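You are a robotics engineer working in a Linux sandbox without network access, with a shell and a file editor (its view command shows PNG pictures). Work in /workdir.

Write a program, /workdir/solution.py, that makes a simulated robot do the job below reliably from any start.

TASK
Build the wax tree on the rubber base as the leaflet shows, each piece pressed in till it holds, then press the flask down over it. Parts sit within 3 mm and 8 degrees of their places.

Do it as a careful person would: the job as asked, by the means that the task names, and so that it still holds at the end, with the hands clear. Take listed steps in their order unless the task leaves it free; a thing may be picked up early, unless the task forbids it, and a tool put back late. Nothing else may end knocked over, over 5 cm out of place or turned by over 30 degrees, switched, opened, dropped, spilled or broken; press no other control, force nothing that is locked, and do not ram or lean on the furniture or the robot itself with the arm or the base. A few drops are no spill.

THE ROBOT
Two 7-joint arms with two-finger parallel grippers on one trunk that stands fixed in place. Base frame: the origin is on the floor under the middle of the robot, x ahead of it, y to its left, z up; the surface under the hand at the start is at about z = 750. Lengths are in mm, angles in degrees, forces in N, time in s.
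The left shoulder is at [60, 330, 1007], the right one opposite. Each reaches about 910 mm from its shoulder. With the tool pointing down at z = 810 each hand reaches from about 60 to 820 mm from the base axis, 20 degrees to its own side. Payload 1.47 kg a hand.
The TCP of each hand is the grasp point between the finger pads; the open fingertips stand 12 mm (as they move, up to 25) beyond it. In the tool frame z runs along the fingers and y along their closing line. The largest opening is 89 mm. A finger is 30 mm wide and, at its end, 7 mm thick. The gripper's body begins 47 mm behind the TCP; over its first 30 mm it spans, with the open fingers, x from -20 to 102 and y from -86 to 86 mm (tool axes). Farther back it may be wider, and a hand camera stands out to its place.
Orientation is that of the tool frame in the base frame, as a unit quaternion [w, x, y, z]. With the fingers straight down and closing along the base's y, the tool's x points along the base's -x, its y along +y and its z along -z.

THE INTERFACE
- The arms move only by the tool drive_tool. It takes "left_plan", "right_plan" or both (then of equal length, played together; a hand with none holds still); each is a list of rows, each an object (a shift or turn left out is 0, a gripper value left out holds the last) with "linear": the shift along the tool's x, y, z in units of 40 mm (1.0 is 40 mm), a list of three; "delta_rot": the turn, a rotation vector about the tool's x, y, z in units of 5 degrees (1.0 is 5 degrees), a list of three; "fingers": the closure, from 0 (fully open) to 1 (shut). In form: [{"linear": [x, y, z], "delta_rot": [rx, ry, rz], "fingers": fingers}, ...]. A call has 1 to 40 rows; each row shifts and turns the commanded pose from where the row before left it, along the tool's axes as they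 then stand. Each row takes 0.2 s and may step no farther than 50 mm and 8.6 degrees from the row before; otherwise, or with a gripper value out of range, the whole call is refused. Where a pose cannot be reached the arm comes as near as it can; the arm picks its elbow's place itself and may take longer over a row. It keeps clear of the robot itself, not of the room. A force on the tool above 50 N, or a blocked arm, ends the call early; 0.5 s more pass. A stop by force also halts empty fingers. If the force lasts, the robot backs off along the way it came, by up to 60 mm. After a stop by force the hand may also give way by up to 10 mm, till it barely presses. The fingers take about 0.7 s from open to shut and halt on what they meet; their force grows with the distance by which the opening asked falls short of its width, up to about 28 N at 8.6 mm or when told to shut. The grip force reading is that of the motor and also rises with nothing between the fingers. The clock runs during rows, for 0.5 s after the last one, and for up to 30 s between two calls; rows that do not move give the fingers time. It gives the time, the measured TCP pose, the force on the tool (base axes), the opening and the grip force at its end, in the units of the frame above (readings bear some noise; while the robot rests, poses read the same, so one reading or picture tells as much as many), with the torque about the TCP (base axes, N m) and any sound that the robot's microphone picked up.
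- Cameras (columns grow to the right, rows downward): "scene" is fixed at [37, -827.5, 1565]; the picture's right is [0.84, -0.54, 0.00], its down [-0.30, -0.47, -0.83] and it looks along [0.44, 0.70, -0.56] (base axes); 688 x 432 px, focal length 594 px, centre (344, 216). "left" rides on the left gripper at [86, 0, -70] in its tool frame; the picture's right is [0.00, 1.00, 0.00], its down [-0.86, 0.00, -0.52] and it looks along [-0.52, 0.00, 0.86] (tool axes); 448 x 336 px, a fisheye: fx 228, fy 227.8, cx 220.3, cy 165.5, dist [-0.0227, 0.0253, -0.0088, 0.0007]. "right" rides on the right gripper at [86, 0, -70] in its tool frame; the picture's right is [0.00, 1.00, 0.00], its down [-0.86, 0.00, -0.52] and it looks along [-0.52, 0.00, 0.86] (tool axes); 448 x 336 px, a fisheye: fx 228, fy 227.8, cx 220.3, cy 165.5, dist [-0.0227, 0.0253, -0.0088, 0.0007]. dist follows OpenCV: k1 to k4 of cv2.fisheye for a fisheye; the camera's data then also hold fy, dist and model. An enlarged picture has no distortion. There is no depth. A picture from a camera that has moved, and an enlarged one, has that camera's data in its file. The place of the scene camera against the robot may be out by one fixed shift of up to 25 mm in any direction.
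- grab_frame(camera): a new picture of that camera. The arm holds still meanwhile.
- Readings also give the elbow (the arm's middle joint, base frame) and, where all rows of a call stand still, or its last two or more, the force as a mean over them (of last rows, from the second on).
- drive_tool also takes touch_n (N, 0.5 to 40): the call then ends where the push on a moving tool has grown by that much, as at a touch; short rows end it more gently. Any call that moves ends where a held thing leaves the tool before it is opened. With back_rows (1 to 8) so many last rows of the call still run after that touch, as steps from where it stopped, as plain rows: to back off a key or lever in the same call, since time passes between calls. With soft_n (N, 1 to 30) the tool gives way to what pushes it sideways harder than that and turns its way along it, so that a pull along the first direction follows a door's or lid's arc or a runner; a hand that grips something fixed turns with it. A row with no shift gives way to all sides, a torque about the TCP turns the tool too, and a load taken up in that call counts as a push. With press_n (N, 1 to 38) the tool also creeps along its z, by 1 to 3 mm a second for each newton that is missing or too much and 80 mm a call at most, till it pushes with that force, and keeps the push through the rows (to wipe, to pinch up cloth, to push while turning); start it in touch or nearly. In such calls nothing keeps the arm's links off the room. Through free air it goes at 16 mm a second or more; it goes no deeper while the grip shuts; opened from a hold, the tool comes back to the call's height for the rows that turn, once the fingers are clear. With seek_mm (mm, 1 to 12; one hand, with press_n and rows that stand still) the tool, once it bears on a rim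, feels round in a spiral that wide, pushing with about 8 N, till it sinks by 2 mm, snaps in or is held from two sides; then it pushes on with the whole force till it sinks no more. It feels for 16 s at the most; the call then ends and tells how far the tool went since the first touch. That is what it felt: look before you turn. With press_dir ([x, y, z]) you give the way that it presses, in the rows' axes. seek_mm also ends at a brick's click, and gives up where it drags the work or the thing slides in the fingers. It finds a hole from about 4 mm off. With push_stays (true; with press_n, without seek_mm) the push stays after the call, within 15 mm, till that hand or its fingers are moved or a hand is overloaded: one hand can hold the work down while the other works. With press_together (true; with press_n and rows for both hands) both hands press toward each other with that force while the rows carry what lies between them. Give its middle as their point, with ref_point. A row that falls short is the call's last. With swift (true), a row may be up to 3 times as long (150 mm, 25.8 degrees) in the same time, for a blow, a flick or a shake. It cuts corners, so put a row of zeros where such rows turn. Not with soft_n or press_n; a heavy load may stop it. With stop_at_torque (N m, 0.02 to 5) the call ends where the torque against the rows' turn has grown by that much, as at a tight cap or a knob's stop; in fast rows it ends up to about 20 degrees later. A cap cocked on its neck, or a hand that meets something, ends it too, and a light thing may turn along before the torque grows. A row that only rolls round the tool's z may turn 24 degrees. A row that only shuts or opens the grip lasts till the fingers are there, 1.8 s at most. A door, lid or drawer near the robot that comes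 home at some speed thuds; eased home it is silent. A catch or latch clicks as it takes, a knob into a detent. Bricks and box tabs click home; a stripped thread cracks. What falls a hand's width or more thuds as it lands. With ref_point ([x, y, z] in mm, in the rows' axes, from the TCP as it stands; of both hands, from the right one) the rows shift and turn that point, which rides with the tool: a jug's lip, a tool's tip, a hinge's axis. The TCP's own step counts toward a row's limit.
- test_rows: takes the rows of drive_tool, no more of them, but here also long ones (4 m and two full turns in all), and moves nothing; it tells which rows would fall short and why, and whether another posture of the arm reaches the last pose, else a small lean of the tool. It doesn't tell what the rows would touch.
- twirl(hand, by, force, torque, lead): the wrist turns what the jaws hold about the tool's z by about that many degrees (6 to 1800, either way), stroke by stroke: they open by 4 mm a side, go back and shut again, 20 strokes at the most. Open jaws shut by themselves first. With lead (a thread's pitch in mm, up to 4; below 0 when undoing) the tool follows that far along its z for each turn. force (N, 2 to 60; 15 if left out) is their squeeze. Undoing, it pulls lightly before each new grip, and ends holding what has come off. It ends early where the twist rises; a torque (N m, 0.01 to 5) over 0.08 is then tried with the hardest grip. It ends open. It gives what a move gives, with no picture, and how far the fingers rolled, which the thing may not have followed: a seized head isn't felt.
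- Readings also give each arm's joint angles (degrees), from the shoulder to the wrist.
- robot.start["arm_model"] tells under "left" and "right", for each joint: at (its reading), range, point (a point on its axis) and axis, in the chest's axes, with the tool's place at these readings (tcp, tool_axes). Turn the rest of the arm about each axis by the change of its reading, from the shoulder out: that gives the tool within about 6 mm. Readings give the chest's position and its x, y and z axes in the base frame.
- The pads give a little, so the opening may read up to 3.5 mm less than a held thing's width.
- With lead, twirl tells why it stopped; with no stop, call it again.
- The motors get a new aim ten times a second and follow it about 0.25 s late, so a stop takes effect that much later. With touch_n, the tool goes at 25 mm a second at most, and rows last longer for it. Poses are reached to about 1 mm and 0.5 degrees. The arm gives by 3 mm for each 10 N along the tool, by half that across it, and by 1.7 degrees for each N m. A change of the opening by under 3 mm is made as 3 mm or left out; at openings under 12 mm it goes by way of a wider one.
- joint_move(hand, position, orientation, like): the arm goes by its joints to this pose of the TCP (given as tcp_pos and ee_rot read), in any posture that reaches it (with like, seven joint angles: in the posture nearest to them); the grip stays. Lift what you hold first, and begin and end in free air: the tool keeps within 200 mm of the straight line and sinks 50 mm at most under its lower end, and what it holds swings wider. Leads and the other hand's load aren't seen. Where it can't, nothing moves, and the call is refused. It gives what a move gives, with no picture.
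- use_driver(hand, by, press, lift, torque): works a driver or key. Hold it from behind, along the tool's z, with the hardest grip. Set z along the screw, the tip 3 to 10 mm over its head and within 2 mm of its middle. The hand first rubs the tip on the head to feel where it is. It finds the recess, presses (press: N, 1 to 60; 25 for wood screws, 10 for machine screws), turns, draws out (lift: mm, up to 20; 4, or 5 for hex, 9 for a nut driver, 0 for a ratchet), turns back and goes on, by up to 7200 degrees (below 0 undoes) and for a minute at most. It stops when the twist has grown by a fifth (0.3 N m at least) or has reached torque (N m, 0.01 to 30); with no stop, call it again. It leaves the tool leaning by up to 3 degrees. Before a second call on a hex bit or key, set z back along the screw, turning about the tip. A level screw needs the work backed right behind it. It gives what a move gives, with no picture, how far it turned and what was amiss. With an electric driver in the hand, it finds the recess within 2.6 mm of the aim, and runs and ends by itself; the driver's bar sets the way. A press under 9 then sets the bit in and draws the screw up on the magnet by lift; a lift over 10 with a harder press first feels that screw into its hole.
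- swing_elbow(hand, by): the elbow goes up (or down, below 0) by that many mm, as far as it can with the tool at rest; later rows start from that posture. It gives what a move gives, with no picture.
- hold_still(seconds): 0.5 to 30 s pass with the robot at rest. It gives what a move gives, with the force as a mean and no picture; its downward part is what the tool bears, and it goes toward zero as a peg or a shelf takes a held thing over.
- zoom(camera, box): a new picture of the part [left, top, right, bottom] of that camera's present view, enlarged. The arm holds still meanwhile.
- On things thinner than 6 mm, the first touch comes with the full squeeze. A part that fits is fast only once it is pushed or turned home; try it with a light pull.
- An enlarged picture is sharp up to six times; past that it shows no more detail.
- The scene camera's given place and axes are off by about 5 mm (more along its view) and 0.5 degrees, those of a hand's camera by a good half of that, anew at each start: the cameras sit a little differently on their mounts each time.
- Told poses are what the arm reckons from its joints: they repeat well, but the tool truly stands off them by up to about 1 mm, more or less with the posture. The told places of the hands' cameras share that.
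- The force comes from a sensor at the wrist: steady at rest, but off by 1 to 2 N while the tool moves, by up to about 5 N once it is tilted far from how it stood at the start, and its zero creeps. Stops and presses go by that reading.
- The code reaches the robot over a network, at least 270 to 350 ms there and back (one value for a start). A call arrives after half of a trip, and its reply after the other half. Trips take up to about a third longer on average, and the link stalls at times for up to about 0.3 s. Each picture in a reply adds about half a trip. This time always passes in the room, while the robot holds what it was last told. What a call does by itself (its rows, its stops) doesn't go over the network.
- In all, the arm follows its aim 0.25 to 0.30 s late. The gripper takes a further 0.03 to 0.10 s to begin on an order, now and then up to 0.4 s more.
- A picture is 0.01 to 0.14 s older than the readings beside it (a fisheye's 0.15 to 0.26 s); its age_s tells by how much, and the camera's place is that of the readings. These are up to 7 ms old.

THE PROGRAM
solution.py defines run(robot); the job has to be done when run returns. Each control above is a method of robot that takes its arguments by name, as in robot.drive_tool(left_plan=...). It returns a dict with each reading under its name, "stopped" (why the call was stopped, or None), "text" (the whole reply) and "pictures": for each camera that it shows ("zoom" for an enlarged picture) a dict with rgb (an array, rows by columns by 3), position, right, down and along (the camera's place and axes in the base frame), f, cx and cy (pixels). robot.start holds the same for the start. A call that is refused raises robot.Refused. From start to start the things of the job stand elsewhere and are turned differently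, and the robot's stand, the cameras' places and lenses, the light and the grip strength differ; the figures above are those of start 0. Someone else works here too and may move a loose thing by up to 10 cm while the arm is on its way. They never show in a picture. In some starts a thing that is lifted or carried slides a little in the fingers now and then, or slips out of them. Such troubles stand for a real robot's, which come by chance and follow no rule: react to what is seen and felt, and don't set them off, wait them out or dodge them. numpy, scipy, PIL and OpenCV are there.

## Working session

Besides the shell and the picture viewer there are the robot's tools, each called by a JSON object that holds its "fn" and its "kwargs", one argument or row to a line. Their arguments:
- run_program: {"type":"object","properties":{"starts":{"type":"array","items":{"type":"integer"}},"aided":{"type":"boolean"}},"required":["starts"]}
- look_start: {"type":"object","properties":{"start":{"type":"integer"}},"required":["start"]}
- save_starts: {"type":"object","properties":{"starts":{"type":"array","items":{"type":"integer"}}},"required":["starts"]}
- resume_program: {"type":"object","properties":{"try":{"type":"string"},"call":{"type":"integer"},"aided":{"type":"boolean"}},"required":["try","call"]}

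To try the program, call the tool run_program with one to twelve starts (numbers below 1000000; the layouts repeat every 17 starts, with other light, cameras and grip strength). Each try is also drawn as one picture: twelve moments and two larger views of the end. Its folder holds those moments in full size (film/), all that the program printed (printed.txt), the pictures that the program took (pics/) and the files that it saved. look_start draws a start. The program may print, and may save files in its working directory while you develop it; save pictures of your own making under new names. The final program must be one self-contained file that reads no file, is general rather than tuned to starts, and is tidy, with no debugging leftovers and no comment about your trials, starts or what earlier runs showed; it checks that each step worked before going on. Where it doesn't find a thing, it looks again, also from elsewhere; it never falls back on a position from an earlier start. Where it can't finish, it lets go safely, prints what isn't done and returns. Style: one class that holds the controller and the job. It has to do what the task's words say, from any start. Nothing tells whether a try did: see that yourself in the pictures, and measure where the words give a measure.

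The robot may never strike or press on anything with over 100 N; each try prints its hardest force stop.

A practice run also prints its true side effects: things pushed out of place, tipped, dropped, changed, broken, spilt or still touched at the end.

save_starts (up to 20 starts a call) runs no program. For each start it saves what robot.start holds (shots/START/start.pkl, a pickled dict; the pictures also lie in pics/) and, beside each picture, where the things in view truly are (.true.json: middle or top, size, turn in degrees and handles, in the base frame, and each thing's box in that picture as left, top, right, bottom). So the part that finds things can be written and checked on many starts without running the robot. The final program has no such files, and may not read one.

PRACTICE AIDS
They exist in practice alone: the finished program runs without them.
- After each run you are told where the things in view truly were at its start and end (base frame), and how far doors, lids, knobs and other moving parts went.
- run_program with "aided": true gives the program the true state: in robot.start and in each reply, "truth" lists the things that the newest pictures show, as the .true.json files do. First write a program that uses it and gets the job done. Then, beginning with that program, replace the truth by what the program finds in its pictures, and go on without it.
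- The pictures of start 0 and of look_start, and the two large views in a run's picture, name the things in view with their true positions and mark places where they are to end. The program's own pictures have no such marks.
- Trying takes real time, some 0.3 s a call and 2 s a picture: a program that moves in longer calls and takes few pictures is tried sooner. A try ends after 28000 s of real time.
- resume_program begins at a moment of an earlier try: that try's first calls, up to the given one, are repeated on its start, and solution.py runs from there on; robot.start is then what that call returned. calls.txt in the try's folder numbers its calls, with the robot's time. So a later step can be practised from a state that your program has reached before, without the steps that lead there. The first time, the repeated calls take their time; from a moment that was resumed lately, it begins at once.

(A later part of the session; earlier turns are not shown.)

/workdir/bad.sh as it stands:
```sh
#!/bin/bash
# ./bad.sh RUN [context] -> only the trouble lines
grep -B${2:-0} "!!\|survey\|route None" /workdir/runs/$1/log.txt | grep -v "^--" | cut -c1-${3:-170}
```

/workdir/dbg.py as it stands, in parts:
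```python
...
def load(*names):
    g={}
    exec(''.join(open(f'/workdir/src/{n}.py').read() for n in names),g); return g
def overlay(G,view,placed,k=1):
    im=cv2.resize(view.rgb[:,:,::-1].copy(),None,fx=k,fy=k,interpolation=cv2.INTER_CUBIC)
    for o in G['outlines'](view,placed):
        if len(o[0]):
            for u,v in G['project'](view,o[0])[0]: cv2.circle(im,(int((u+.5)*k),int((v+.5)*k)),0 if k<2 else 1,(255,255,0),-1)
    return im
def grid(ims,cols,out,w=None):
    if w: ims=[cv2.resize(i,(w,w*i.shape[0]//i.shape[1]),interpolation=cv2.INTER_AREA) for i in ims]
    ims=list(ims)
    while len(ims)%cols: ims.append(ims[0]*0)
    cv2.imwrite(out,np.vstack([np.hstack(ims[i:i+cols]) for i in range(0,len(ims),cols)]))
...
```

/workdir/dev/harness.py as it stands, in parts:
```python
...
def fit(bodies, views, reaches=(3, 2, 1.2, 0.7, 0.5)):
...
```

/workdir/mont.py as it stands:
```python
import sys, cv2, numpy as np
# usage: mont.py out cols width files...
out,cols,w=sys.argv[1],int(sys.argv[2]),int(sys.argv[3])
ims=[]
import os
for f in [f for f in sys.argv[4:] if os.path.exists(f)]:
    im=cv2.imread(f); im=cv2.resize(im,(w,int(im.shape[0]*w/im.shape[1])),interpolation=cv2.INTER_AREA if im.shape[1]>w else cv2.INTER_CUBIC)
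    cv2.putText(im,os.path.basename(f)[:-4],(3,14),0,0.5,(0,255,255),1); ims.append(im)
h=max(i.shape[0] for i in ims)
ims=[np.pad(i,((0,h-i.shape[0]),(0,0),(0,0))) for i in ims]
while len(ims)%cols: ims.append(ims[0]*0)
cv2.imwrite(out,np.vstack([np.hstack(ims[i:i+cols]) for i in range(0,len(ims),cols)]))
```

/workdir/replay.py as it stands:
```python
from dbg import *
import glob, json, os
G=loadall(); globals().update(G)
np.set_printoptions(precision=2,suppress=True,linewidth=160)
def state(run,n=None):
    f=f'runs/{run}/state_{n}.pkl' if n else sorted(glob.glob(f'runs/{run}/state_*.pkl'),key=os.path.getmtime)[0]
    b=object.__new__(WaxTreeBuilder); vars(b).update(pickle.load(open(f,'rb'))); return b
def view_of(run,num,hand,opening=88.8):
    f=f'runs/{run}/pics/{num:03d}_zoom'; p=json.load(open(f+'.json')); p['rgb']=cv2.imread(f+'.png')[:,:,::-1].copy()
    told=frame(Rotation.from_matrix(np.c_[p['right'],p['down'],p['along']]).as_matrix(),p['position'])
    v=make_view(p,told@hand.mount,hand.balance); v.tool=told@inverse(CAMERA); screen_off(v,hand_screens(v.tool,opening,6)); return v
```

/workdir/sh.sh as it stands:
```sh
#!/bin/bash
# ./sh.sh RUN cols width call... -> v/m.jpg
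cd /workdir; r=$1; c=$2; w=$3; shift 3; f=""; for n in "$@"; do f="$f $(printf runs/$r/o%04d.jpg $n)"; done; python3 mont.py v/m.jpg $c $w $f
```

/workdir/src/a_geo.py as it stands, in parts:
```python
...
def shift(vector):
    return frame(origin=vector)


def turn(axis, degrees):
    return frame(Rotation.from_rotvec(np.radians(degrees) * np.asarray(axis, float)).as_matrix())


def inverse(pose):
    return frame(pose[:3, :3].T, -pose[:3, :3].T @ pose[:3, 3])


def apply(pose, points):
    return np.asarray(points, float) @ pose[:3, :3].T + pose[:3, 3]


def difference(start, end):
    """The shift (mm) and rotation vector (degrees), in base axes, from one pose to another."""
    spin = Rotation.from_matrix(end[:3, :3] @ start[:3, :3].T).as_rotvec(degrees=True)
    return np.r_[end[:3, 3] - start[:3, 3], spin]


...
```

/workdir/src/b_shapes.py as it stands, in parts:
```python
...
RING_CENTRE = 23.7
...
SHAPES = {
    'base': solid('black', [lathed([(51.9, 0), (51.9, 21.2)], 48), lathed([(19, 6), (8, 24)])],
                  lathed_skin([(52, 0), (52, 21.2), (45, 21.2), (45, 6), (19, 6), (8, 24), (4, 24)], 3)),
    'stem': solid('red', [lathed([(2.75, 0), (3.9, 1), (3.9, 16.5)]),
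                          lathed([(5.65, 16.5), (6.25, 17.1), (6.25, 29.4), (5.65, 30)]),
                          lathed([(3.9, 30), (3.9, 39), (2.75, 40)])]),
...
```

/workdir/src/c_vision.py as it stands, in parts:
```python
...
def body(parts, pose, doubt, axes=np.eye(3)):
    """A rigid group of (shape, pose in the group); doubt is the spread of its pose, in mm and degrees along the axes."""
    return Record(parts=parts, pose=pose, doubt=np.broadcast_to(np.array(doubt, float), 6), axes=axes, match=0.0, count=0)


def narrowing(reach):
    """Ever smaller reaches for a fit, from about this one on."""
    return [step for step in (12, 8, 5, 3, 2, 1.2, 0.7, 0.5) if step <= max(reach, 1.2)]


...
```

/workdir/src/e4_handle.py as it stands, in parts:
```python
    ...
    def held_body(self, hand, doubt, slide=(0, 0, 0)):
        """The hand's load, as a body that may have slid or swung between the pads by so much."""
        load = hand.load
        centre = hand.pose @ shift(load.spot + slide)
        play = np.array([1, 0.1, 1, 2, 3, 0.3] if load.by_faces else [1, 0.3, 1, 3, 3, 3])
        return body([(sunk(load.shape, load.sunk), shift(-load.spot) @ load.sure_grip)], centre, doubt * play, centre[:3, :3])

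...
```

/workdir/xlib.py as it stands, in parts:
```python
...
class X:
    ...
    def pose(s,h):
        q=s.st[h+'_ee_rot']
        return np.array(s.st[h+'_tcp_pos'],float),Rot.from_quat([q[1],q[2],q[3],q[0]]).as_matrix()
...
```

View /workdir/v/m.jpg

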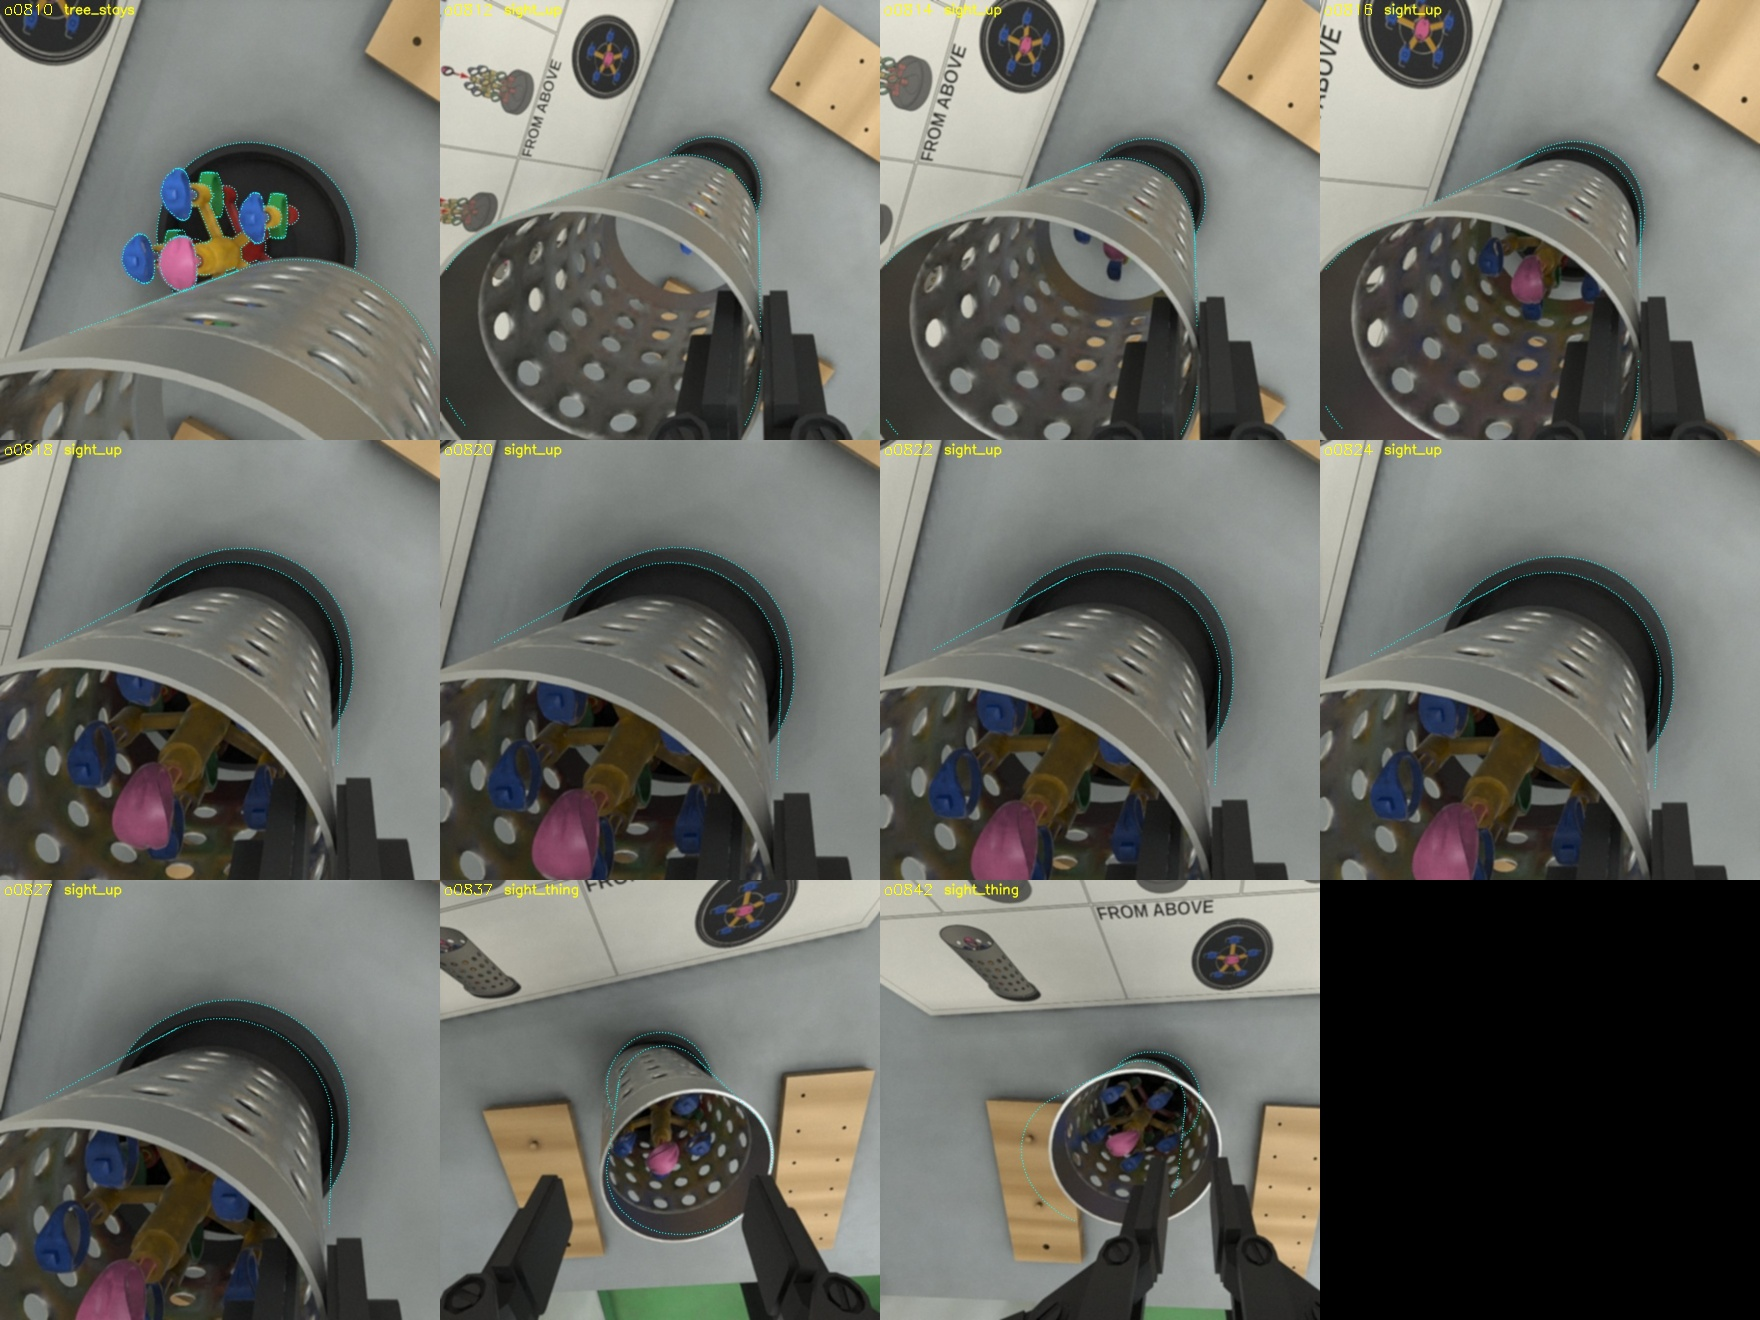

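```bash
cd /workdir; ls runs/044_start36/pics | wc -l; ls runs/044_start36/pics | sort -n | awk 'NR<6'; ls runs/044_start36/pics | sort -n | tail -5; ls runs/044_start36/pics | grep "^8[0-9][0-9]" | head; ls runs/044_start37/pics | wc -l;  ls runs/044_start37/pics | sort -n | tail -5; df -h . | tail -1
```

```text
644
000_left.json
000_left.png
000_right.json
000_right.png
000_scene.json
1298_zoom.png
1303_zoom.json
1303_zoom.png
1312_zoom.json
1312_zoom.png
801_zoom.json
801_zoom.png
804_zoom.json
804_zoom.png
810_zoom.json
810_zoom.png
812_zoom.json
812_zoom.png
819_zoom.json
819_zoom.png
516
954_zoom.png
965_zoom.json
965_zoom.png
973_zoom.json
973_zoom.png
/dev/vda        252G  6.6G   75G   9% /
```

```bash
cd /workdir; ls runs/044_start36/pics | grep "^8[0-4][0-9].*png" | tr '\n' ' '; sed -n '805,830p' runs/044_start36/calls.txt | cut -c1-120
```

```text
801_zoom.png 804_zoom.png 810_zoom.png 812_zoom.png 819_zoom.png 825_zoom.png 833_zoom.png 836_zoom.png 840_zoom.png 848_zoom.png 805 1635.6 s drive_tool
806 1638.1 s drive_tool
807 1638.5 s zoom
808 1641.8 s drive_tool
809 1643.6 s joint_move
810 1644.0 s zoom
811 1647.2 s drive_tool
812 1647.5 s zoom
813 1652.3 s drive_tool
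814 1652.8 s zoom
815 1657.7 s drive_tool
816 1658.1 s zoom
817 1662.0 s drive_tool
818 1662.4 s zoom
819 1664.9 s drive_tool
820 1665.3 s zoom
821 1667.9 s drive_tool
822 1668.3 s zoom
823 1670.8 s drive_tool
824 1671.3 s zoom
825 1673.8 s drive_tool
826 1678.9 s drive_tool
827 1679.3 s zoom
828 1681.7 s drive_tool
829 1683.7 s drive_tool
830 1685.8 s drive_tool
```

```bash
cd /workdir; ./bad.sh 044_start33 | head -70; for s in 32 37 38 39; do echo == $s; ./bad.sh 044_start$s | head -20; tail -1 runs/044_start$s/log.txt; done
```

```text
[38 58] survey None missing 0 wall 536 front 693 (120s)
[429 816]  insert !! False l [639.7 144.5 891.3] o20.0 F[-0.4  0.1 -3.8] (16s)
[434 826] move !! False l [639.7 144.8 915.9] o20.0 F[-0.2  0.3 -4. ] (33s)
[473 911]  insert !! False l [640.6 143.8 892. ] o20.0 F[-0.3  0.2 -4. ] (15s)
[476 917]  !! REFUSED joint_move it found no way there; nothing moved
[484 934]    !! REFUSED joint_move it found no way there; nothing moved
[490 943]  insert !! False l [641.1 144.6 891.4] o20.0 F[-0.3  0.  -3.8] (12s)
[505 973]  insert !! False l [640.7 144.1 891.9] o20.0 F[-0.1 -0.1 -3.9] (12s)
[520 1001]  insert !! False l [641.1 144.  892. ] o20.0 F[-0.2  0.2 -3.9] (12s)
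[522 1005] move !! False l [641.3 143.8 917. ] o20.0 F[-0.3  0.  -4.1] (80s)
[566 1082] survey None missing 0 wall 536 front 693 (49s)
[717 1395]   GRIP !! lost m0.13 [0. 0. 0. 0. 0. 0.]
[717 1395]  insert !! False l [601.4  78.3 895. ] o8.8 F[-4.2 -1.  -1. ] (10s)
[717 1395]  lift !! False l [601.4  78.3 895. ] o8.8 F[-4.2 -1.  -1. ] (0s)
[717 1395] move !! False l [601.4  78.3 895. ] o8.8 F[-4.2 -1.  -1. ] (19s)
[872 1720]   GRIP !! lost m0.07 [0. 0. 0. 0. 0. 0.]
[872 1720]  insert !! False l [567.7  92.6 893.9] o8.4 F[-4.7 -1.8 -0.6] (9s)
[872 1720]  lift !! False l [567.7  92.6 893.9] o8.4 F[-4.7 -1.8 -0.6] (0s)
[872 1720] move !! False l [567.7  92.6 893.9] o8.4 F[-4.7 -1.8 -0.6] (20s)
[908 1804]  !! REFUSED joint_move it found no way there; nothing moved
[937 1849] survey None missing 0 wall 536 front 693 (45s)
[1039 2104] move !! False l [620.4 179.4 903. ] o24.9 F[-0.6 -0.7 -3.9] (97s)
[1040 2108]    !! REFUSED joint_move it found no way there; nothing moved
[1060 2150]  still_seated !! False  (22s)
[1158 2345] survey None missing 1 wall 536 front 693 (136s)
[1257 2565] survey None missing 1 wall 538 front 693 (138s)
[1356 2779] survey None missing 1 wall 536 front 693 (129s)
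[1455 2996] survey None missing 1 wall 536 front 693 (134s)
[1554 3218] survey None missing 1 wall 538 front 693 (143s)
[1653 3438] survey None missing 1 wall 536 front 693 (151s)
[1752 3660] survey None missing 1 wall 538 front 693 (143s)
[1851 3884] survey None missing 1 wall 538 front 693 (147s)
[1950 4111] survey None missing 1 wall 538 front 693 (156s)
[2049 4333] survey None missing 1 wall 536 front 693 (149s)
[2052 4363]  !! REFUSED joint_move it found no way there; nothing moved
[2149 4564] survey None missing 1 wall 536 front 693 (152s)
[2248 4790] survey None missing 1 wall 536 front 693 (152s)
[2347 5010] survey None missing 1 wall 536 front 696 (142s)
[2446 5234] survey None missing 1 wall 536 front 696 (153s)
[2545 5461] survey None missing 1 wall 538 front 693 (153s)
[2644 5682] survey None missing 1 wall 538 front 693 (143s)
[2743 5902] survey None missing 1 wall 536 front 693 (142s)
[2842 6124] survey None missing 1 wall 538 front 693 (138s)
== 32
[38 57] survey None missing 0 wall 538 front 668 (121s)
[54 119]  pick !! False l [659.4  88.7 792.3] o19.2 F[ 0.1 -0.6  0.1] (6s)
[54 119] move !! False l [659.4  88.7 792.3] o19.2 F[ 0.1 -0.6  0.1] (6s)
[239 475]   sits !! False l [387.  111.2 847.5] o6.0 F[-0.5 -1.1  0.8] tip[ 5.9 26.2 51.8] (0s)
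[239 475]  insert !! False l [387.  111.2 847.5] o6.0 F[-0.5 -1.1  0.8] (44s)
[970 1940] END
== 37
[38 56] survey None missing 0 wall 634 front 676 (122s)
[505 970]   !! REFUSED joint_move it found no way there; nothing moved
[910 1805] END
== 38
[39 56] survey None missing 0 wall 486 front 729 (124s)
[833 1614]  pick !! False l [536.2 100.2 947.7] o20.3 F[-0.3 -1.   1.1] (8s)
[833 1614] move !! False l [536.2 100.2 947.7] o20.3 F[-0.3 -1.   1.1] (8s)
[892 1740] END
== 39
[38 56] survey None missing 0 wall 584 front 755 (120s)
[60 129]   !! REFUSED joint_move it found no way there; nothing moved
[60 129]   !! REFUSED joint_move it found no way there; nothing moved
[62 133]   !! REFUSED joint_move it found no way there; nothing moved
[470 886]  pick !! False l [690.4 177.8 941.1] o15.1 F[-0.3 -0.2  0.3] (6s)
[470 886] move !! False l [690.4 177.8 941.1] o15.1 F[-0.3 -0.2  0.3] (6s)
[489 920]  pick !! False l [689.4 177.6 940.6] o14.4 F[-0.2  0.1  0.5] (7s)
[489 920] move !! False l [689.4 177.6 940.6] o14.4 F[-0.2  0.1  0.5] (7s)
[520 969] survey None missing 0 wall 584 front 755 (47s)
[638 1219]   !! REFUSED joint_move it found no way there; nothing moved
[700 1335]  pick !! False l [711.5  65.8 791.2] o27.2 F[-0.1  0.   0.7] (7s)
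[700 1335] move !! False l [711.5  65.8 791.2] o27.2 F[-0.1  0.   0.7] (7s)
[948 1840] END
```

```bash
cd /workdir; f(){ awk -F'[][ ]' -v a=$2 -v b=$3 '$2>=a && $2<=b' runs/$1/log.txt | cut -c1-200; }; f 044_start33 405 436; echo ...; f 044_start33 690 722; echo ...; f 044_start33 1005 1060
```

```text
[405 763] locate  signet [493.9  80.7 753.7] tilt 84 s0.85 m0.98 (5s)
[405 763] route  signet seat 9 grasps left room 3.5 0.9 ease 22 z[-0.3 -1.  -0.2] take[ 31  23   0 120  -4  37 -65] put[  15   63  -35   72   94  117 -123] (8s)
[411 782]   fit sight_thing | m0.98 n284 s276 0.2 0.6 -1.2 -2.8 -10.1 1.2
[413 785]   fit sight_thing | m1.00 n269 s268 -0.0 0.6 -0.8 -0.6 -0.4 0.2
[415 790]    touch row 7 
[415 790]   lower True l [492.8  78.7 775.3] o27.3 F[-0.5  0.3  0.7] (1s)
[416 791]  pick True l [492.7  78.6 775.5] o20.5 F[-0.9  0.2  0.7] (9s)
[418 794]   fit examine | m0.97 n260 s246 -0.7 0.0 0.8 -1.2 -0.4 -0.2
[418 794]  lift True l [492.4  78.6 800. ] o20.5 F[-0.6  0.2  0.1] (2s)
[427 816]   watch None watching eye [-193.7 -110.6   93.6] (6s)
[429 816]   fit sight_up | m0.80 n1164 s906 0.3 0.4 -0.2 -0.0 -0.0 0.0 | m0.91 n284 s248 -0.8 0.0 -0.9 -6.6 -1.6 2.3
[429 816]  insert !! False l [639.7 144.5 891.3] o20.0 F[-0.4  0.1 -3.8] (16s)
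[431 820]   fit examine | m0.88 n239 s197 -0.6 -0.0 0.5 -1.7 1.0 0.2
[431 820]  lift True l [639.9 145.  916.3] o20.0 F[-0.1  0.2 -4. ] (2s)
[434 826] move !! False l [639.7 144.8 915.9] o20.0 F[-0.2  0.3 -4. ] (33s)
...
[692 1342]  fit sight_thing | m0.87 n922 s739 0.6 -0.5 0.1 -0.0 0.0 -2.4 | m1.00 n110 s110 0.8 -0.5 -0.2 1.9 1.3 0.3
[692 1342] move True l [612.2 156.4 910.6] o13.6 F[ 0.2  0.  -0.4] (17s)
[692 1342] === part 11 signet
[697 1350] locate  signet [420.1   0.3 753.7] tilt 84 s0.84 m0.99 (4s)
[697 1350] route  signet seat 11 grasps left room 3.5 6.0 ease 23 z[ 0.5  0.8 -0.1] take[ 43  21   0 124   0  34 -67] put[ 76  63 -42  82 -42  77 126] (8s)
[703 1368]   fit sight_thing | m0.99 n290 s286 0.2 0.8 -1.1 -2.9 -10.8 1.3
[705 1371]   fit sight_thing | m1.00 n269 s269 0.3 0.5 -0.7 -0.5 -0.2 0.0
[707 1376]    touch row 8 
[707 1376]   lower True l [418.2  -4.9 774.7] o27.3 F[-0.3 -0.1  0.3] (1s)
[708 1377]  pick True l [418.2  -4.9 774.9] o20.0 F[0.3 0.1 0.1] (8s)
[710 1379]   fit examine | m0.97 n262 s250 -0.6 -0.1 0.6 1.9 -0.5 0.0
[710 1379]  lift True l [417.8  -4.5 799.5] o20.0 F[-0.1  0.  -0.5] (2s)
[716 1395]   watch None parked eye [-285.5 -656.5  244.1] (1s)
[717 1395]   fit sight_up | m0.74 n229 s140 0.2 0.3 -0.0 -0.0 0.0 0.5 | m0.13 n46 s-14 -0.9 -0.0 -1.0 0.4 -2.2 -0.6
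[717 1395]   GRIP !! lost m0.13 [0. 0. 0. 0. 0. 0.]
[717 1395]  insert !! False l [601.4  78.3 895. ] o8.8 F[-4.2 -1.  -1. ] (10s)
[717 1395]  lift !! False l [601.4  78.3 895. ] o8.8 F[-4.2 -1.  -1. ] (0s)
[717 1395] move !! False l [601.4  78.3 895. ] o8.8 F[-4.2 -1.  -1. ] (19s)
[719 1399] recover None l [586.6  52.1 897.8] o24.4 F[-4.3 -1.  -1.1] (1s)
[719 1399] === part 11 signet
...
[1005 2017]   fit sight_thing | m1.00 n299 s299 -0.3 2.1 -0.5 -2.0 -0.7 0.4
[1007 2020]   fit sight_thing | m0.99 n286 s282 0.2 -0.3 -0.5 0.0 -0.2 -0.1
[1009 2025]    touch row 10
[1009 2025]   lower True l [ 571.7 -133.3  774.2] o27.5 F[-0.6 -0.3  0.4] (1s)
[1010 2027]  pick True l [ 571.7 -133.3  774.4] o20.0 F[-0.8 -0.3  0.1] (14s)
[1012 2029]   fit examine | m0.95 n233 s215 -1.0 -0.1 0.6 0.1 -0.3 -0.3
[1012 2029]  lift True l [ 571.4 -133.1  799.5] o20.0 F[-0.5  0.  -0.5] (2s)
[1020 2050]   watch None watching eye [-193.1 -111.1   93.7] (3s)
[1022 2050]   fit sight_up | m0.76 n1481 s1190 0.2 0.4 0.1 -0.0 0.0 0.0 | m0.12 n283 s24 2.5 -0.0 4.5 -1.0 1.1 1.4
[1022 2050]   GRIP True m0.12 [-0.7 -0.8  8.1  2.  -2.   2.6]
[1025 2060]   fit sight_up | m0.69 n1858 s1456 0.1 0.3 0.1 -0.0 0.1 -0.0 | m0.22 n406 s31 0.1 0.0 -0.2 0.0 0.5 -0.1
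[1025 2060]   GRIP True m0.22 [ 0.2  0.   0.   0.   0.5 -0.1]
[1028 2070]   fit sight_up | m0.69 n1929 s1503 -0.2 -0.2 0.1 -0.0 0.1 -0.0 | m0.20 n437 s29 0.0 -0.1 -0.1 -0.1 0.3 -0.1
[1028 2070]   GRIP True m0.20 [ 0.1  0.   0.1 -0.1  0.3 -0.1]
[1031 2079]   fit sight_up | m0.69 n1919 s1488 0.1 0.0 0.1 -0.0 0.1 0.0 | m0.21 n432 s74 0.1 -0.2 -0.1 -0.5 1.3 -0.4
[1031 2079]   GRIP True m0.21 [ 0.4  0.1  0.4 -0.5  1.3 -0.4]
[1033 2092]   lower False l [612.3 150.7 898.6] o19.6 F[-0.6 -0.6 -3.9] tip[ -0.5  -0.4 124. ] (2s)
[1035 2092]   fit sight_up | m0.66 n2162 s1640 0.3 0.0 0.1 -0.0 0.0 0.1 | m0.30 n380 s90 0.0 0.0 -0.1 -0.2 -0.6 0.5
[1035 2092]   GRIP True m0.30 [-0.1 -0.1 -0.4 -0.2 -0.6  0.5]
[1035 2092]   sits True l [612.4 150.7 898.8] o19.6 F[-0.6 -0.6 -3.9] tip[ -0.2  -0.1 124.1] (0s)
[1035 2092]  insert True l [612.4 150.7 898.8] o19.6 F[-0.6 -0.6 -3.9] (73s)
[1038 2104]  fit sight_thing | m0.74 n718 s442 -0.2 -0.2 0.0 -0.0 0.0 -0.1 | m0.01 n179 s-86 -0.1 -0.0 0.0 0.1 -0.4 -0.8
[1039 2104]  fit sight_thing | m0.73 n729 s432 0.1 0.0 -0.0 -0.0 0.0 -0.0 | m0.06 n178 s-74 5.5 -2.8 0.0 0.6 1.0 1.8
[1039 2104] move !! False l [620.4 179.4 903. ] o24.9 F[-0.6 -0.7 -3.9] (97s)
[1039 2104] recover None l [620.4 179.4 903. ] o24.9 F[-0.6 -0.7 -3.9] (0s)
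[1039 2104] === part 14 dome
[1040 2108]    !! REFUSED joint_move it found no way there; nothing moved
[1049 2123]   search_tree True  (13s)
[1054 2137]   fit sight_thing | m0.88 n1517 s1254 0.8 0.6 0.1 0.0 0.0 -0.0 | m0.16 n125 s-32 -2.1 -2.2 -0.1 0.7 -1.7 2.2
[1060 2150]   fit sight_thing | m0.84 n1184 s908 -0.3 -1.5 -0.3 -0.0 -0.0 -0.1 | m0.23 n166 s-24 0.1 -1.5 -0.1 -1.4 0.8 1.8
[1060 2150]  still_seated !! False  (22s)
[1060 2150] locate None  (22s)
```

```bash
cd /workdir; ./sh.sh 044_start33 4 440 710 717 1012 1021 1022 1024 1025 1030 1031 1034 1035 1038; grep -n "guess" runs/044_start33/log2.txt | head -30 | cut -c1-100; awk '$1>=710 && $1<=718' runs/044_start33/log2.txt;  awk '$1>=1010 && $1<=1023' runs/044_start33/log2.txt
```

```text
1023:guess m0.03 s-60 [ 2.4 -0.   2.7  0.1 -5.7 -0.1]
1024:guess m0.14 s-46 [ 2.2  0.2  3.  -0.4 24.   0.1]
1025:guess m0.21 s-46 [ 4.1 -0.4  4.9 15.9  1.4 -5.8]
1026:guess m0.35 s76 [ 5.4  0.3  1.6  2.2 -2.3  2.3]
1027:guess m0.13 s-42 [ 1.6 -0.2  4.4  0.4 25.9 -1.1]
1028:guess m0.18 s-47 [-3.6 -0.4 10.1 -0.5  8.  -0.4]
1029:guess m0.27 s68 [-0.7  0.1  8.7 -0.7 -1.4 -1.9]
1030:guess m0.28 s70 [-1.3  0.2  1.3  0.5 -1.7 -1.5]
1031:guess m0.17 s-29 [ 4.2 -0.2  7.1  7.   2.8 -1.7]
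1032:guess m0.17 s-2 [-1.  -0.   7.6 -0.5  8.8  1.3]
1033:guess m0.17 s41 [-5.   0.   5.3 -0.3  0.5  1.4]
1034:guess m0.30 s70 [-8.2  0.1  1.2  1.2 -1.7  1.7]
1038:guess m0.11 s-68 [ 0.9  0.   0.2 -2.5 26.1  0.7]
1039:guess m0.13 s-116 [ 6.8  0.6  4.5 -7.6 -2.7  4.1]
1040:guess m0.22 s28 [ 7.   0.  -0.2  0.   0.6 -0.1]
1041:guess m0.23 s42 [ 7.1 -0.1 -8.2 -0.2  0.6 -0.3]
1042:guess m0.06 s-115 [ -0.8   1.2   4.8 -17.3  -2.2  -5.6]
1043:guess m0.19 s50 [ 0.5 -0.4  7.3 -1.   0.6 -0.7]
1044:guess m0.20 s58 [ 0.8 -0.7 -1.  -1.4  1.1 -1.5]
1045:guess m0.19 s60 [ 0.7 -0.8 -9.1 -2.5  1.4 -4. ]
1046:guess m0.12 s6 [-3.2 -0.5  9.1 -1.1  8.6 -1.3]
1047:guess m0.12 s36 [-4.3 -0.5  4.2 -1.2  2.6 -1.2]
1048:guess m0.19 s56 [-6.1 -0.7 -1.2 -1.8  0.7 -1.3]
1049:guess m0.08 s-180 [ 2.1  0.6 -4.4 -2.3 -2.7 -2.8]
1053:guess m0.11 s-74 [-0.5 -0.4  1.2 10.4 17.6 -3.1]
1054:guess m0.14 s-105 [ 3.5  0.5  0.5 -2.5  9.3  0.5]
1055:guess m0.18 s39 [ 7.5 -0.9 -0.7 -3.1  2.8 -3.7]
1056:guess m0.25 s46 [ 6.8 -0.1 -7.7 -0.5  0.6  0.1]
1057:guess m0.28 s-16 [  2.2   1.2  -0.7 -40.3 -18.2   4. ]
1058:guess m0.21 s67 [ 0.7 -0.8  7.2 -2.   0.4 -1.1]
710 zoom 
711 drive_tool l [417.9, -5.1, 990.7] o8.8 F[-0.1, -0.2, -0.1] M[0.04, -0.04, 0.0] 
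712 joint_move l [478.6, 100.4, 992.8] o8.8 F[-1.6, -0.3, -0.3] M[0.02, -0.24, -0.16] 
713 joint_move l [556.9, 128.2, 1025.1] o8.8 F[-4.3, -1.0, -1.1] M[0.09, -0.19, -0.52] 
714 zoom 
715 drive_tool l [602.3, 78.8, 960.1] o8.8 F[-4.2, -0.7, -0.9] M[0.07, -0.17, -0.53] 
716 drive_tool l [601.6, 78.3, 895.1] o8.8 F[-4.2, -1.0, -1.0] M[0.08, -0.18, -0.5] 
717 zoom 
718 drive_tool l [601.5, 78.3, 895.1] o24.4 F[-4.1, -0.9, -1.1] M[0.09, -0.19, -0.5] 
1010 drive_tool l [571.7, -133.3, 774.4] o20.0 F[-0.8, -0.3, 0.1] M[0.02, -0.15, 0.0] 
1011 drive_tool l [571.4, -132.9, 799.8] o20.0 F[-0.5, 0.0, -0.5] M[0.01, -0.12, -0.01] 
1012 zoom 
1013 drive_tool l [474.1, -44.7, 989.2] o19.6 F[-0.8, -0.2, -0.4] M[0.03, -0.16, -0.01] 
1014 joint_move l [481.6, 43.6, 998.9] o19.6 F[0.3, 0.5, -2.4] M[-0.2, 0.18, -0.02] 
1015 joint_move l [558.2, 138.2, 1022.0] o19.6 F[-0.4, -0.5, -3.7] M[-0.49, 0.1, -0.01] 
1016 zoom 
1017 drive_tool l [609.3, 142.0, 972.4] o19.6 F[-0.5, -0.6, -3.7] M[-0.49, 0.1, -0.01] 
1018 drive_tool l [609.1, 142.3, 923.1] o19.6 F[-0.5, -0.8, -3.7] M[-0.47, 0.1, -0.01] 
1019 joint_move r [507.9, 67.5, 992.7] o88.9 F[-0.2, -1.0, -1.3] M[0.18, -0.1, 0.08] 
1020 drive_tool r [507.8, 66.9, 972.2] o88.9 F[-0.3, -1.0, -1.0] M[0.17, -0.1, 0.07] 
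1021 zoom 
1022 zoom 
1023 drive_tool l [613.6, 151.4, 910.0] o19.6 F[-0.6, -0.6, -3.9] M[-0.51, 0.14, -0.01] 
```

View /workdir/v/m.jpg

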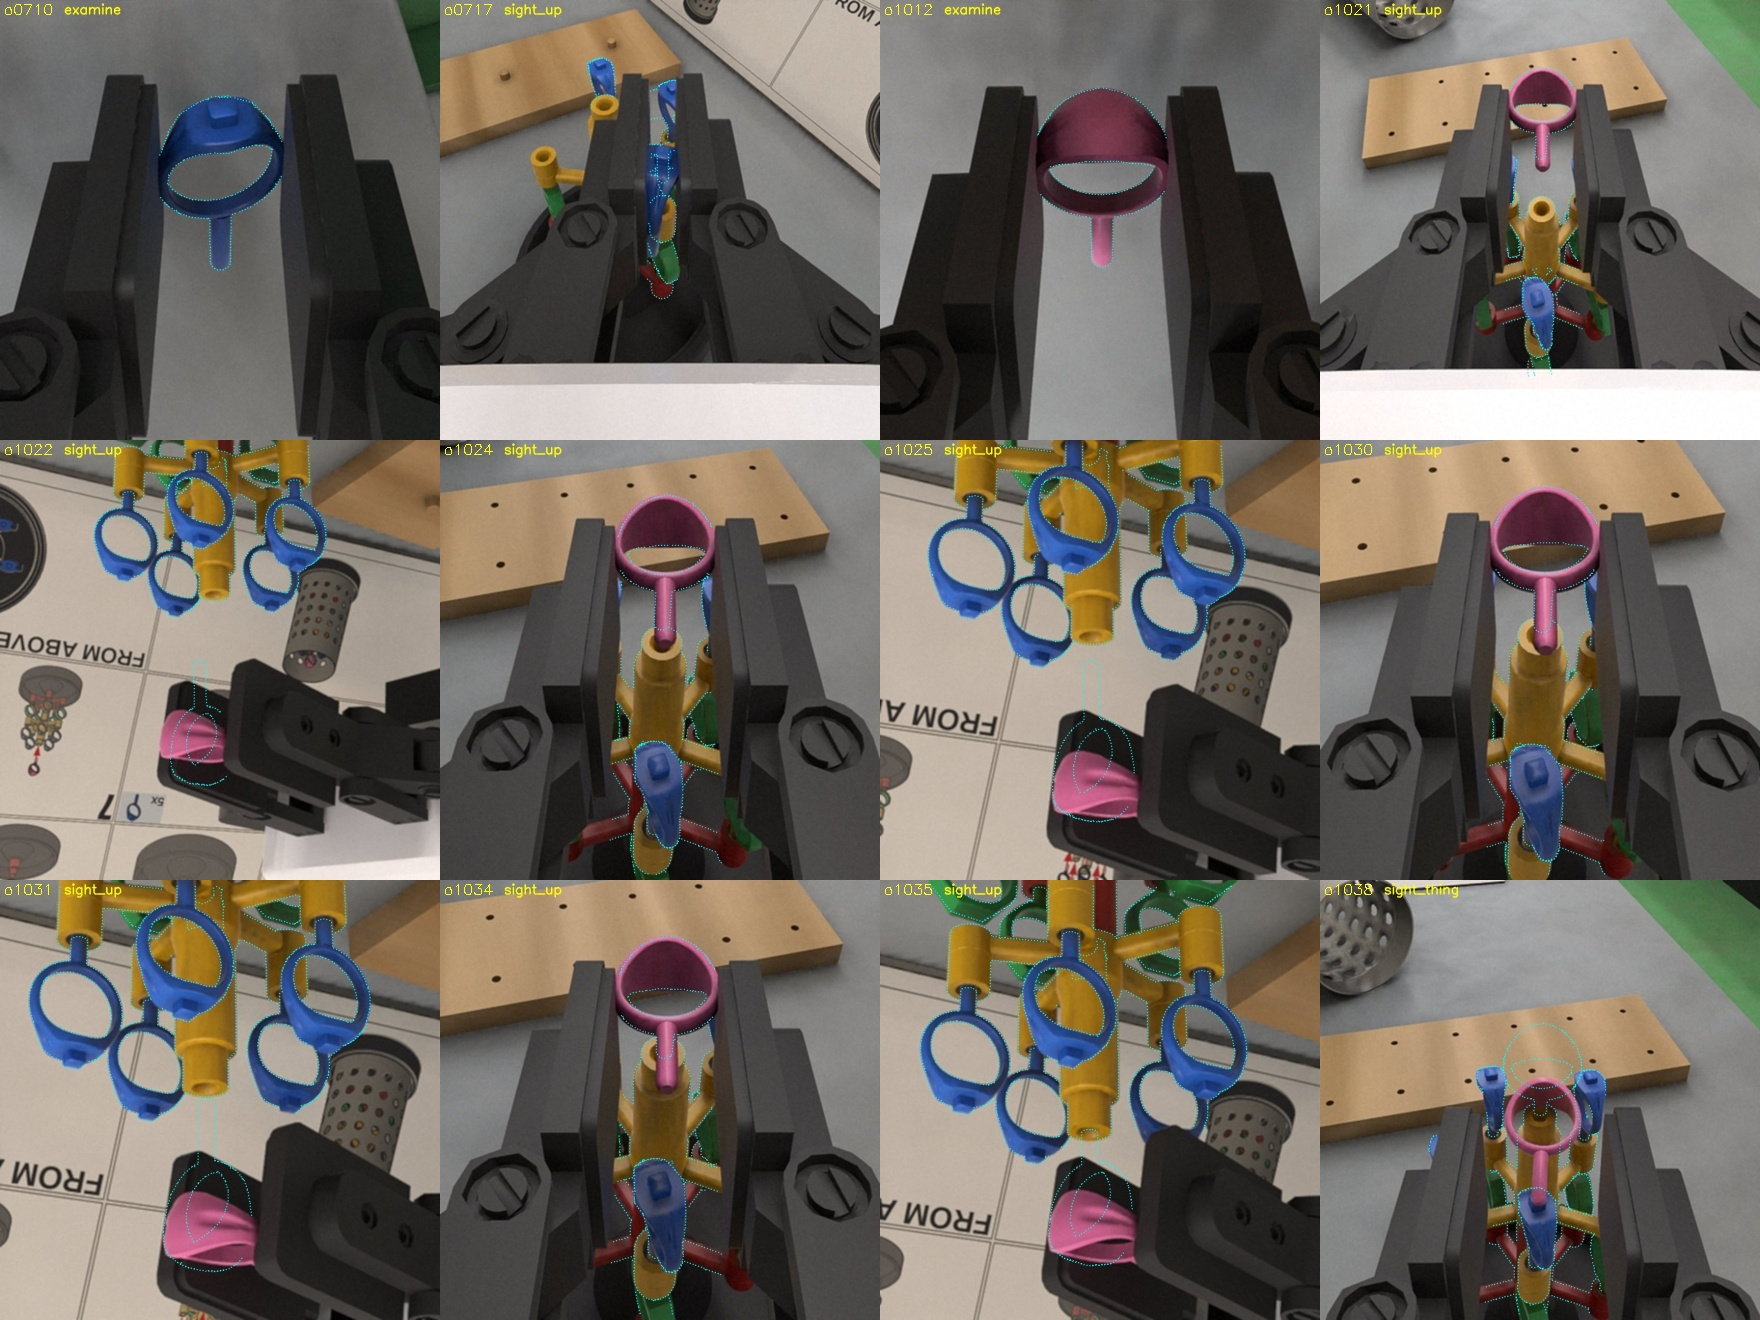

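```bash
cd /workdir; cat > /tmp/a.py <<'E'
import re,glob
rows=[]
for f in sorted(glob.glob('runs/04[0-9]_*/log.txt'))+sorted(glob.glob('runs/03[5-9]_*/log.txt')):
    kind=None; ms=[]; w=''
    for l in open(f):
        m=re.search(r'route  (\w+)( tier)? (\w+)',l)
        if m: kind=m.group(1)+' '+m.group(3); ms=[]; w=''
        m=re.search(r'watch None (\w+)',l)
        if m: w=m.group(1)
        if 'fit sight_up' in l:
            ms.append(float(re.findall(r'\| m([\d.]+)',l)[-1]))
        if 'GRIP' in l and ms:
            ms[-1]=float(re.search(r' m([\d.]+)',l).group(1))
        if re.search(r'\] move ',l):
            if ms and min(ms)<0.55: print(f[5:-8],l.split(']')[0],kind,w,'OK' if 'True' in l else 'FAIL',ms)
            rows.append((kind,w,'True' in l,ms))
print(len(rows))
import collections
print(collections.Counter((k,w) for k,w,o,m in rows if m))
E
python3 /tmp/a.py | cut -c1-400
```

```text
040_start10 [167 354 flask home  FAIL [0.35, 0.32, 0.33, 0.33]
042_start31 [218 438 band home watching FAIL [0.0, 0.0, 0.0, 0.0]
042_start31 [357 701 band home watching OK [0.77, 0.62, 0.51, 0.71]
042_start31 [631 1224 signet seat watching FAIL [0.08]
042_start33 [207 405 band home watching OK [0.63, 0.6, 0.4, 0.62]
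042_start33 [270 560 band home watching FAIL [0.0, 0.0, 0.05, 0.0]
042_start33 [317 669 band home watching OK [0.62, 0.55, 0.43, 0.44]
042_start33 [347 736 band home watching FAIL [0.17]
042_start34 [116 236 stem seat watching OK [0.59, 0.43, 0.51, 0.64]
042_start34 [292 585 band home watching OK [0.67, 0.43, 0.39, 0.62]
042_start34 [339 685 band home watching OK [0.58, 0.53, 0.39, 0.37, 0.37, 0.46]
042_start35 [217 436 band home watching OK [0.63, 0.64, 0.49, 0.47]
042_start35 [304 611 band home watching OK [0.6, 0.56, 0.44, 0.48]
042_start35 [344 694 band home watching OK [0.57, 0.45, 0.39, 0.58]
044_start32 [194 385 band home watching OK [0.7, 0.42, 0.55, 0.58, 0.62]
044_start32 [267 527 band home watching OK [0.74, 0.42, 0.41, 0.43, 0.55, 0.56, 0.84, 0.74, 0.65, 0.83]
044_start32 [310 616 band home watching OK [0.56, 0.38, 0.41, 0.56]
044_start32 [353 700 band home watching OK [0.73, 0.61, 0.59, 0.52]
044_start32 [865 1711 dome seat watching OK [0.61, 0.53, 0.56, 0.57]
044_start33 [717 1395 signet seat parked FAIL [0.13]
044_start33 [872 1720 signet seat parked FAIL [0.07]
044_start33 [1039 2104 dome seat watching FAIL [0.12, 0.22, 0.2, 0.21, 0.3]
044_start36 [193 399 band home watching OK [0.73, 0.62, 0.58, 0.61, 0.6, 0.51]
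044_start37 [188 378 band home watching OK [0.52, 0.52, 0.43, 0.72]
044_start37 [231 458 band home watching OK [0.76, 0.55, 0.52, 0.57]
044_start37 [277 542 band home watching OK [0.82, 0.58, 0.52, 0.57, 0.62]
044_start37 [366 707 band home watching OK [0.5, 0.81, 0.71, 0.65, 0.8]
044_start39 [243 457 band home watching OK [0.76, 0.64, 0.4, 0.52, 0.73]
350
Counter({('band home', 'watching'): 55, ('signet seat', 'watching'): 32, ('flask home', ''): 30, ('signet seat', 'parked'): 23, ('red home', 'watching'): 11, ('yellow home', 'watching'): 10, ('stem seat', 'watching'): 8, ('dome seat', 'parked'): 8, ('signet home', 'watching'): 5, ('stem seat', 'parked'): 3, ('dome seat', 'watching'): 2, ('band seat', 'watching'): 1, ('band seat', 'parked'): 1})
```

```bash
cd /workdir; cat > findpic.py <<'E'
import sys,glob,cv2,numpy as np
def findpic(run,calls):
    P={f:cv2.resize(cv2.imread(f),(32,32),interpolation=cv2.INTER_AREA).astype(float) for f in glob.glob(f'runs/{run}/pics/*_zoom.png')}
    out={}
    for c in calls:
        o=cv2.imread(f'runs/{run}/o{int(c):04d}.jpg')
        if o is None: continue
        o=cv2.resize(o,(32,32),interpolation=cv2.INTER_AREA).astype(float)
        d,f=min((np.abs(o-p)[3:].mean(),f) for f,p in P.items())
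        out[int(c)]=(round(d,1),int(f.split('/')[-1].split('_')[0]))
    return out
if __name__=='__main__': print(findpic(sys.argv[1],sys.argv[2:]))
E
python3 findpic.py 044_start33 710 717 1012 1016 1021 1022 1024 1025 1027 1028 1030 1031 1034 1035;  python3 findpic.py 044_start36 807 810 812 814 816 818 820 822 824 827 837 842; python3 -c "
import json;print(json.load(open('/workdir/runs/044_start36/pics/810_zoom.json')))"
```

```text
{710: (np.float64(0.5), 770), 717: (np.float64(0.6), 777), 1012: (np.float64(0.5), 1081), 1021: (np.float64(0.8), 1090), 1022: (np.float64(1.1), 1091), 1024: (np.float64(1.0), 1093), 1025: (np.float64(1.4), 1094), 1027: (np.float64(1.1), 1096), 1028: (np.float64(1.5), 1097), 1030: (np.float64(1.1), 1099), 1031: (np.float64(1.5), 1100), 1034: (np.float64(1.0), 1103), 1035: (np.float64(1.7), 1104)}
{807: (np.float64(0.5), 871), 810: (np.float64(1.1), 874), 812: (np.float64(0.5), 876), 814: (np.float64(0.5), 878), 816: (np.float64(0.5), 880), 818: (np.float64(0.6), 882), 820: (np.float64(0.6), 884), 822: (np.float64(0.6), 886), 824: (np.float64(0.6), 888), 827: (np.float64(0.6), 891), 837: (np.float64(0.5), 901), 842: (np.float64(0.5), 906)}
{'position': [772.6, 210.3, 1054.4], 'right': [-0.9188, -0.3947, 0.0002], 'down': [-0.3792, 0.8829, 0.277], 'along': [-0.1094, 0.2544, -0.9609], 'f': 643.3, 'cx': 226.5, 'cy': 222.1, 'age_s': 0.173}[ WARN:0@3.906] global loadsave.cpp:275 findDecoder imread_('runs/044_start33/o1016.jpg'): can't open/read file: check file path/integrity
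```

```bash
cd /workdir; ls runs/044_start33/state_9*.pkl runs/044_start33/state_10*; cat > /tmp/a.py <<'E'
from replay import *
import time
run='044_start33'
b=state(run,sorted(int(f.split('_')[-1][:-4]) for f in glob.glob(f'runs/{run}/state_*.pkl') if int(f.split('_')[-1][:-4])<1010)[-1]); h=b.hands[0]
h.opening=20
v=view_of(run,1081,h,20); h.pose=v.tool
sh=SHAPES['dome']
# initial grip: ring centre near the pads, axis along +x
spot=np.array([0,0,19.0])
g=shift(spot)@turn(Y,90)@shift(-RING_CENTRE*Z)
h.load=Record(kind='dome',shape=sh,width=20.4,by_faces=False,spot=spot,grip=g,first_grip=g,sure_grip=g,sunk=0)
held=b.held_body(h,5); fit([held],[v],narrowing(12)); print(held.match,held.count)
h.load.grip=h.load.sure_grip=inverse(h.pose)@held.pose@held.parts[0][1]; h.load.spot=apply(h.load.grip,RING_CENTRE*Z)*[1,0,1]; print(h.load.grip,h.load.spot)
ims=[]
for n in (1090,1093):
  v=view_of(run,n,h,20); h.pose=v.tool
  for swing in range(-135,181,45):
    t=time.time()
    held=b.held_body(h,4); held.pose=held.pose@turn(Y,swing); held.doubt=held.doubt*[1,1,1,1,1.5,1]
    p0=held.pose
    fit([held,body(b.tree.parts,b.tree.pose,0)],[v],narrowing(8))
    print(n,swing,'m%.2f n%d s%.0f'%(held.match,held.count,held.support),(difference(p0,held.pose).reshape(2,3)@held.axes).ravel(),'%.1fs'%(time.time()-t))
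    ims.append(overlay(G,v,[(s,held.pose@p) for s,p in held.parts]))
grid(ims,8,'v/m.jpg',240)
E
PYTHONPATH=.:$PYTHONPATH python3 /tmp/a.py
```

```text
runs/044_start33/state_1039.pkl
runs/044_start33/state_92.pkl
runs/044_start33/state_937.pkl
runs/044_start33/state_975.pkl
runs/044_start33/state_991.pkl
0.9743589743589743 234.0
[[ -0.12   0.     0.99 -21.85]
 [  0.02   1.     0.     0.04]
 [ -0.99   0.02  -0.12  24.24]
 [  0.     0.     0.     1.  ]] [ 1.67  0.   21.34]
1090 -135 m0.39 n72 s6 [ 1.79  0.02  1.36  0.35  6.74 -0.75] 0.1s
1090 -90 m0.99 n135 s132 [ 4.65 -0.    3.75  0.1  -6.34 -0.7 ] 0.1s
1090 -45 m0.37 n166 s10 [2.12 0.05 6.14 4.22 6.08 1.49] 0.1s
1090 0 m0.88 n129 s105 [ 3.57  0.05  4.15 -1.49  1.06 -1.54] 0.1s
1090 45 m0.41 n157 s19 [ 4.93 -0.06  5.15 -4.83 64.45 -0.4 ] 0.1s
1090 90 m0.26 n125 s-13 [ 2.   -0.09  2.13 -2.14 -6.95  0.22] 0.1s
1090 135 m0.10 n150 s-52 [-0.49 -0.22 -0.07  1.63 -3.75 -0.79] 0.1s
1090 180 m0.23 n133 s-22 [ 2.02  0.36  1.65 -2.4   2.35 -4.8 ] 0.1s
1093 -135 m0.38 n218 s16 [  4.78  -0.01   4.67   0.38 -67.54  -2.92] 0.1s
1093 -90 m0.97 n196 s187 [ 5.05 -0.02  3.27 -0.01 -6.91 -1.61] 0.2s
1093 -45 m0.34 n241 s2 [ 2.68 -0.    5.12  9.46 -4.83  6.08] 0.2s
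1093 0 m0.82 n186 s135 [ 3.55 -0.06  4.12 -0.31  1.26  1.16] 0.2s
1093 45 m0.39 n218 s17 [ 4.44 -0.06  5.93 -2.43 64.77 -0.61] 0.2s
1093 90 m0.22 n180 s-32 [ 2.88 -0.26  1.06 -0.68 -7.86  2.48] 0.2s
1093 135 m0.23 n182 s-30 [  2.2   -0.74   1.89   2.11 -52.74   3.12] 0.2s
1093 180 m0.18 n182 s-42 [ 2.07 -0.4   1.47 -1.36  3.33  0.34] 0.2s
```

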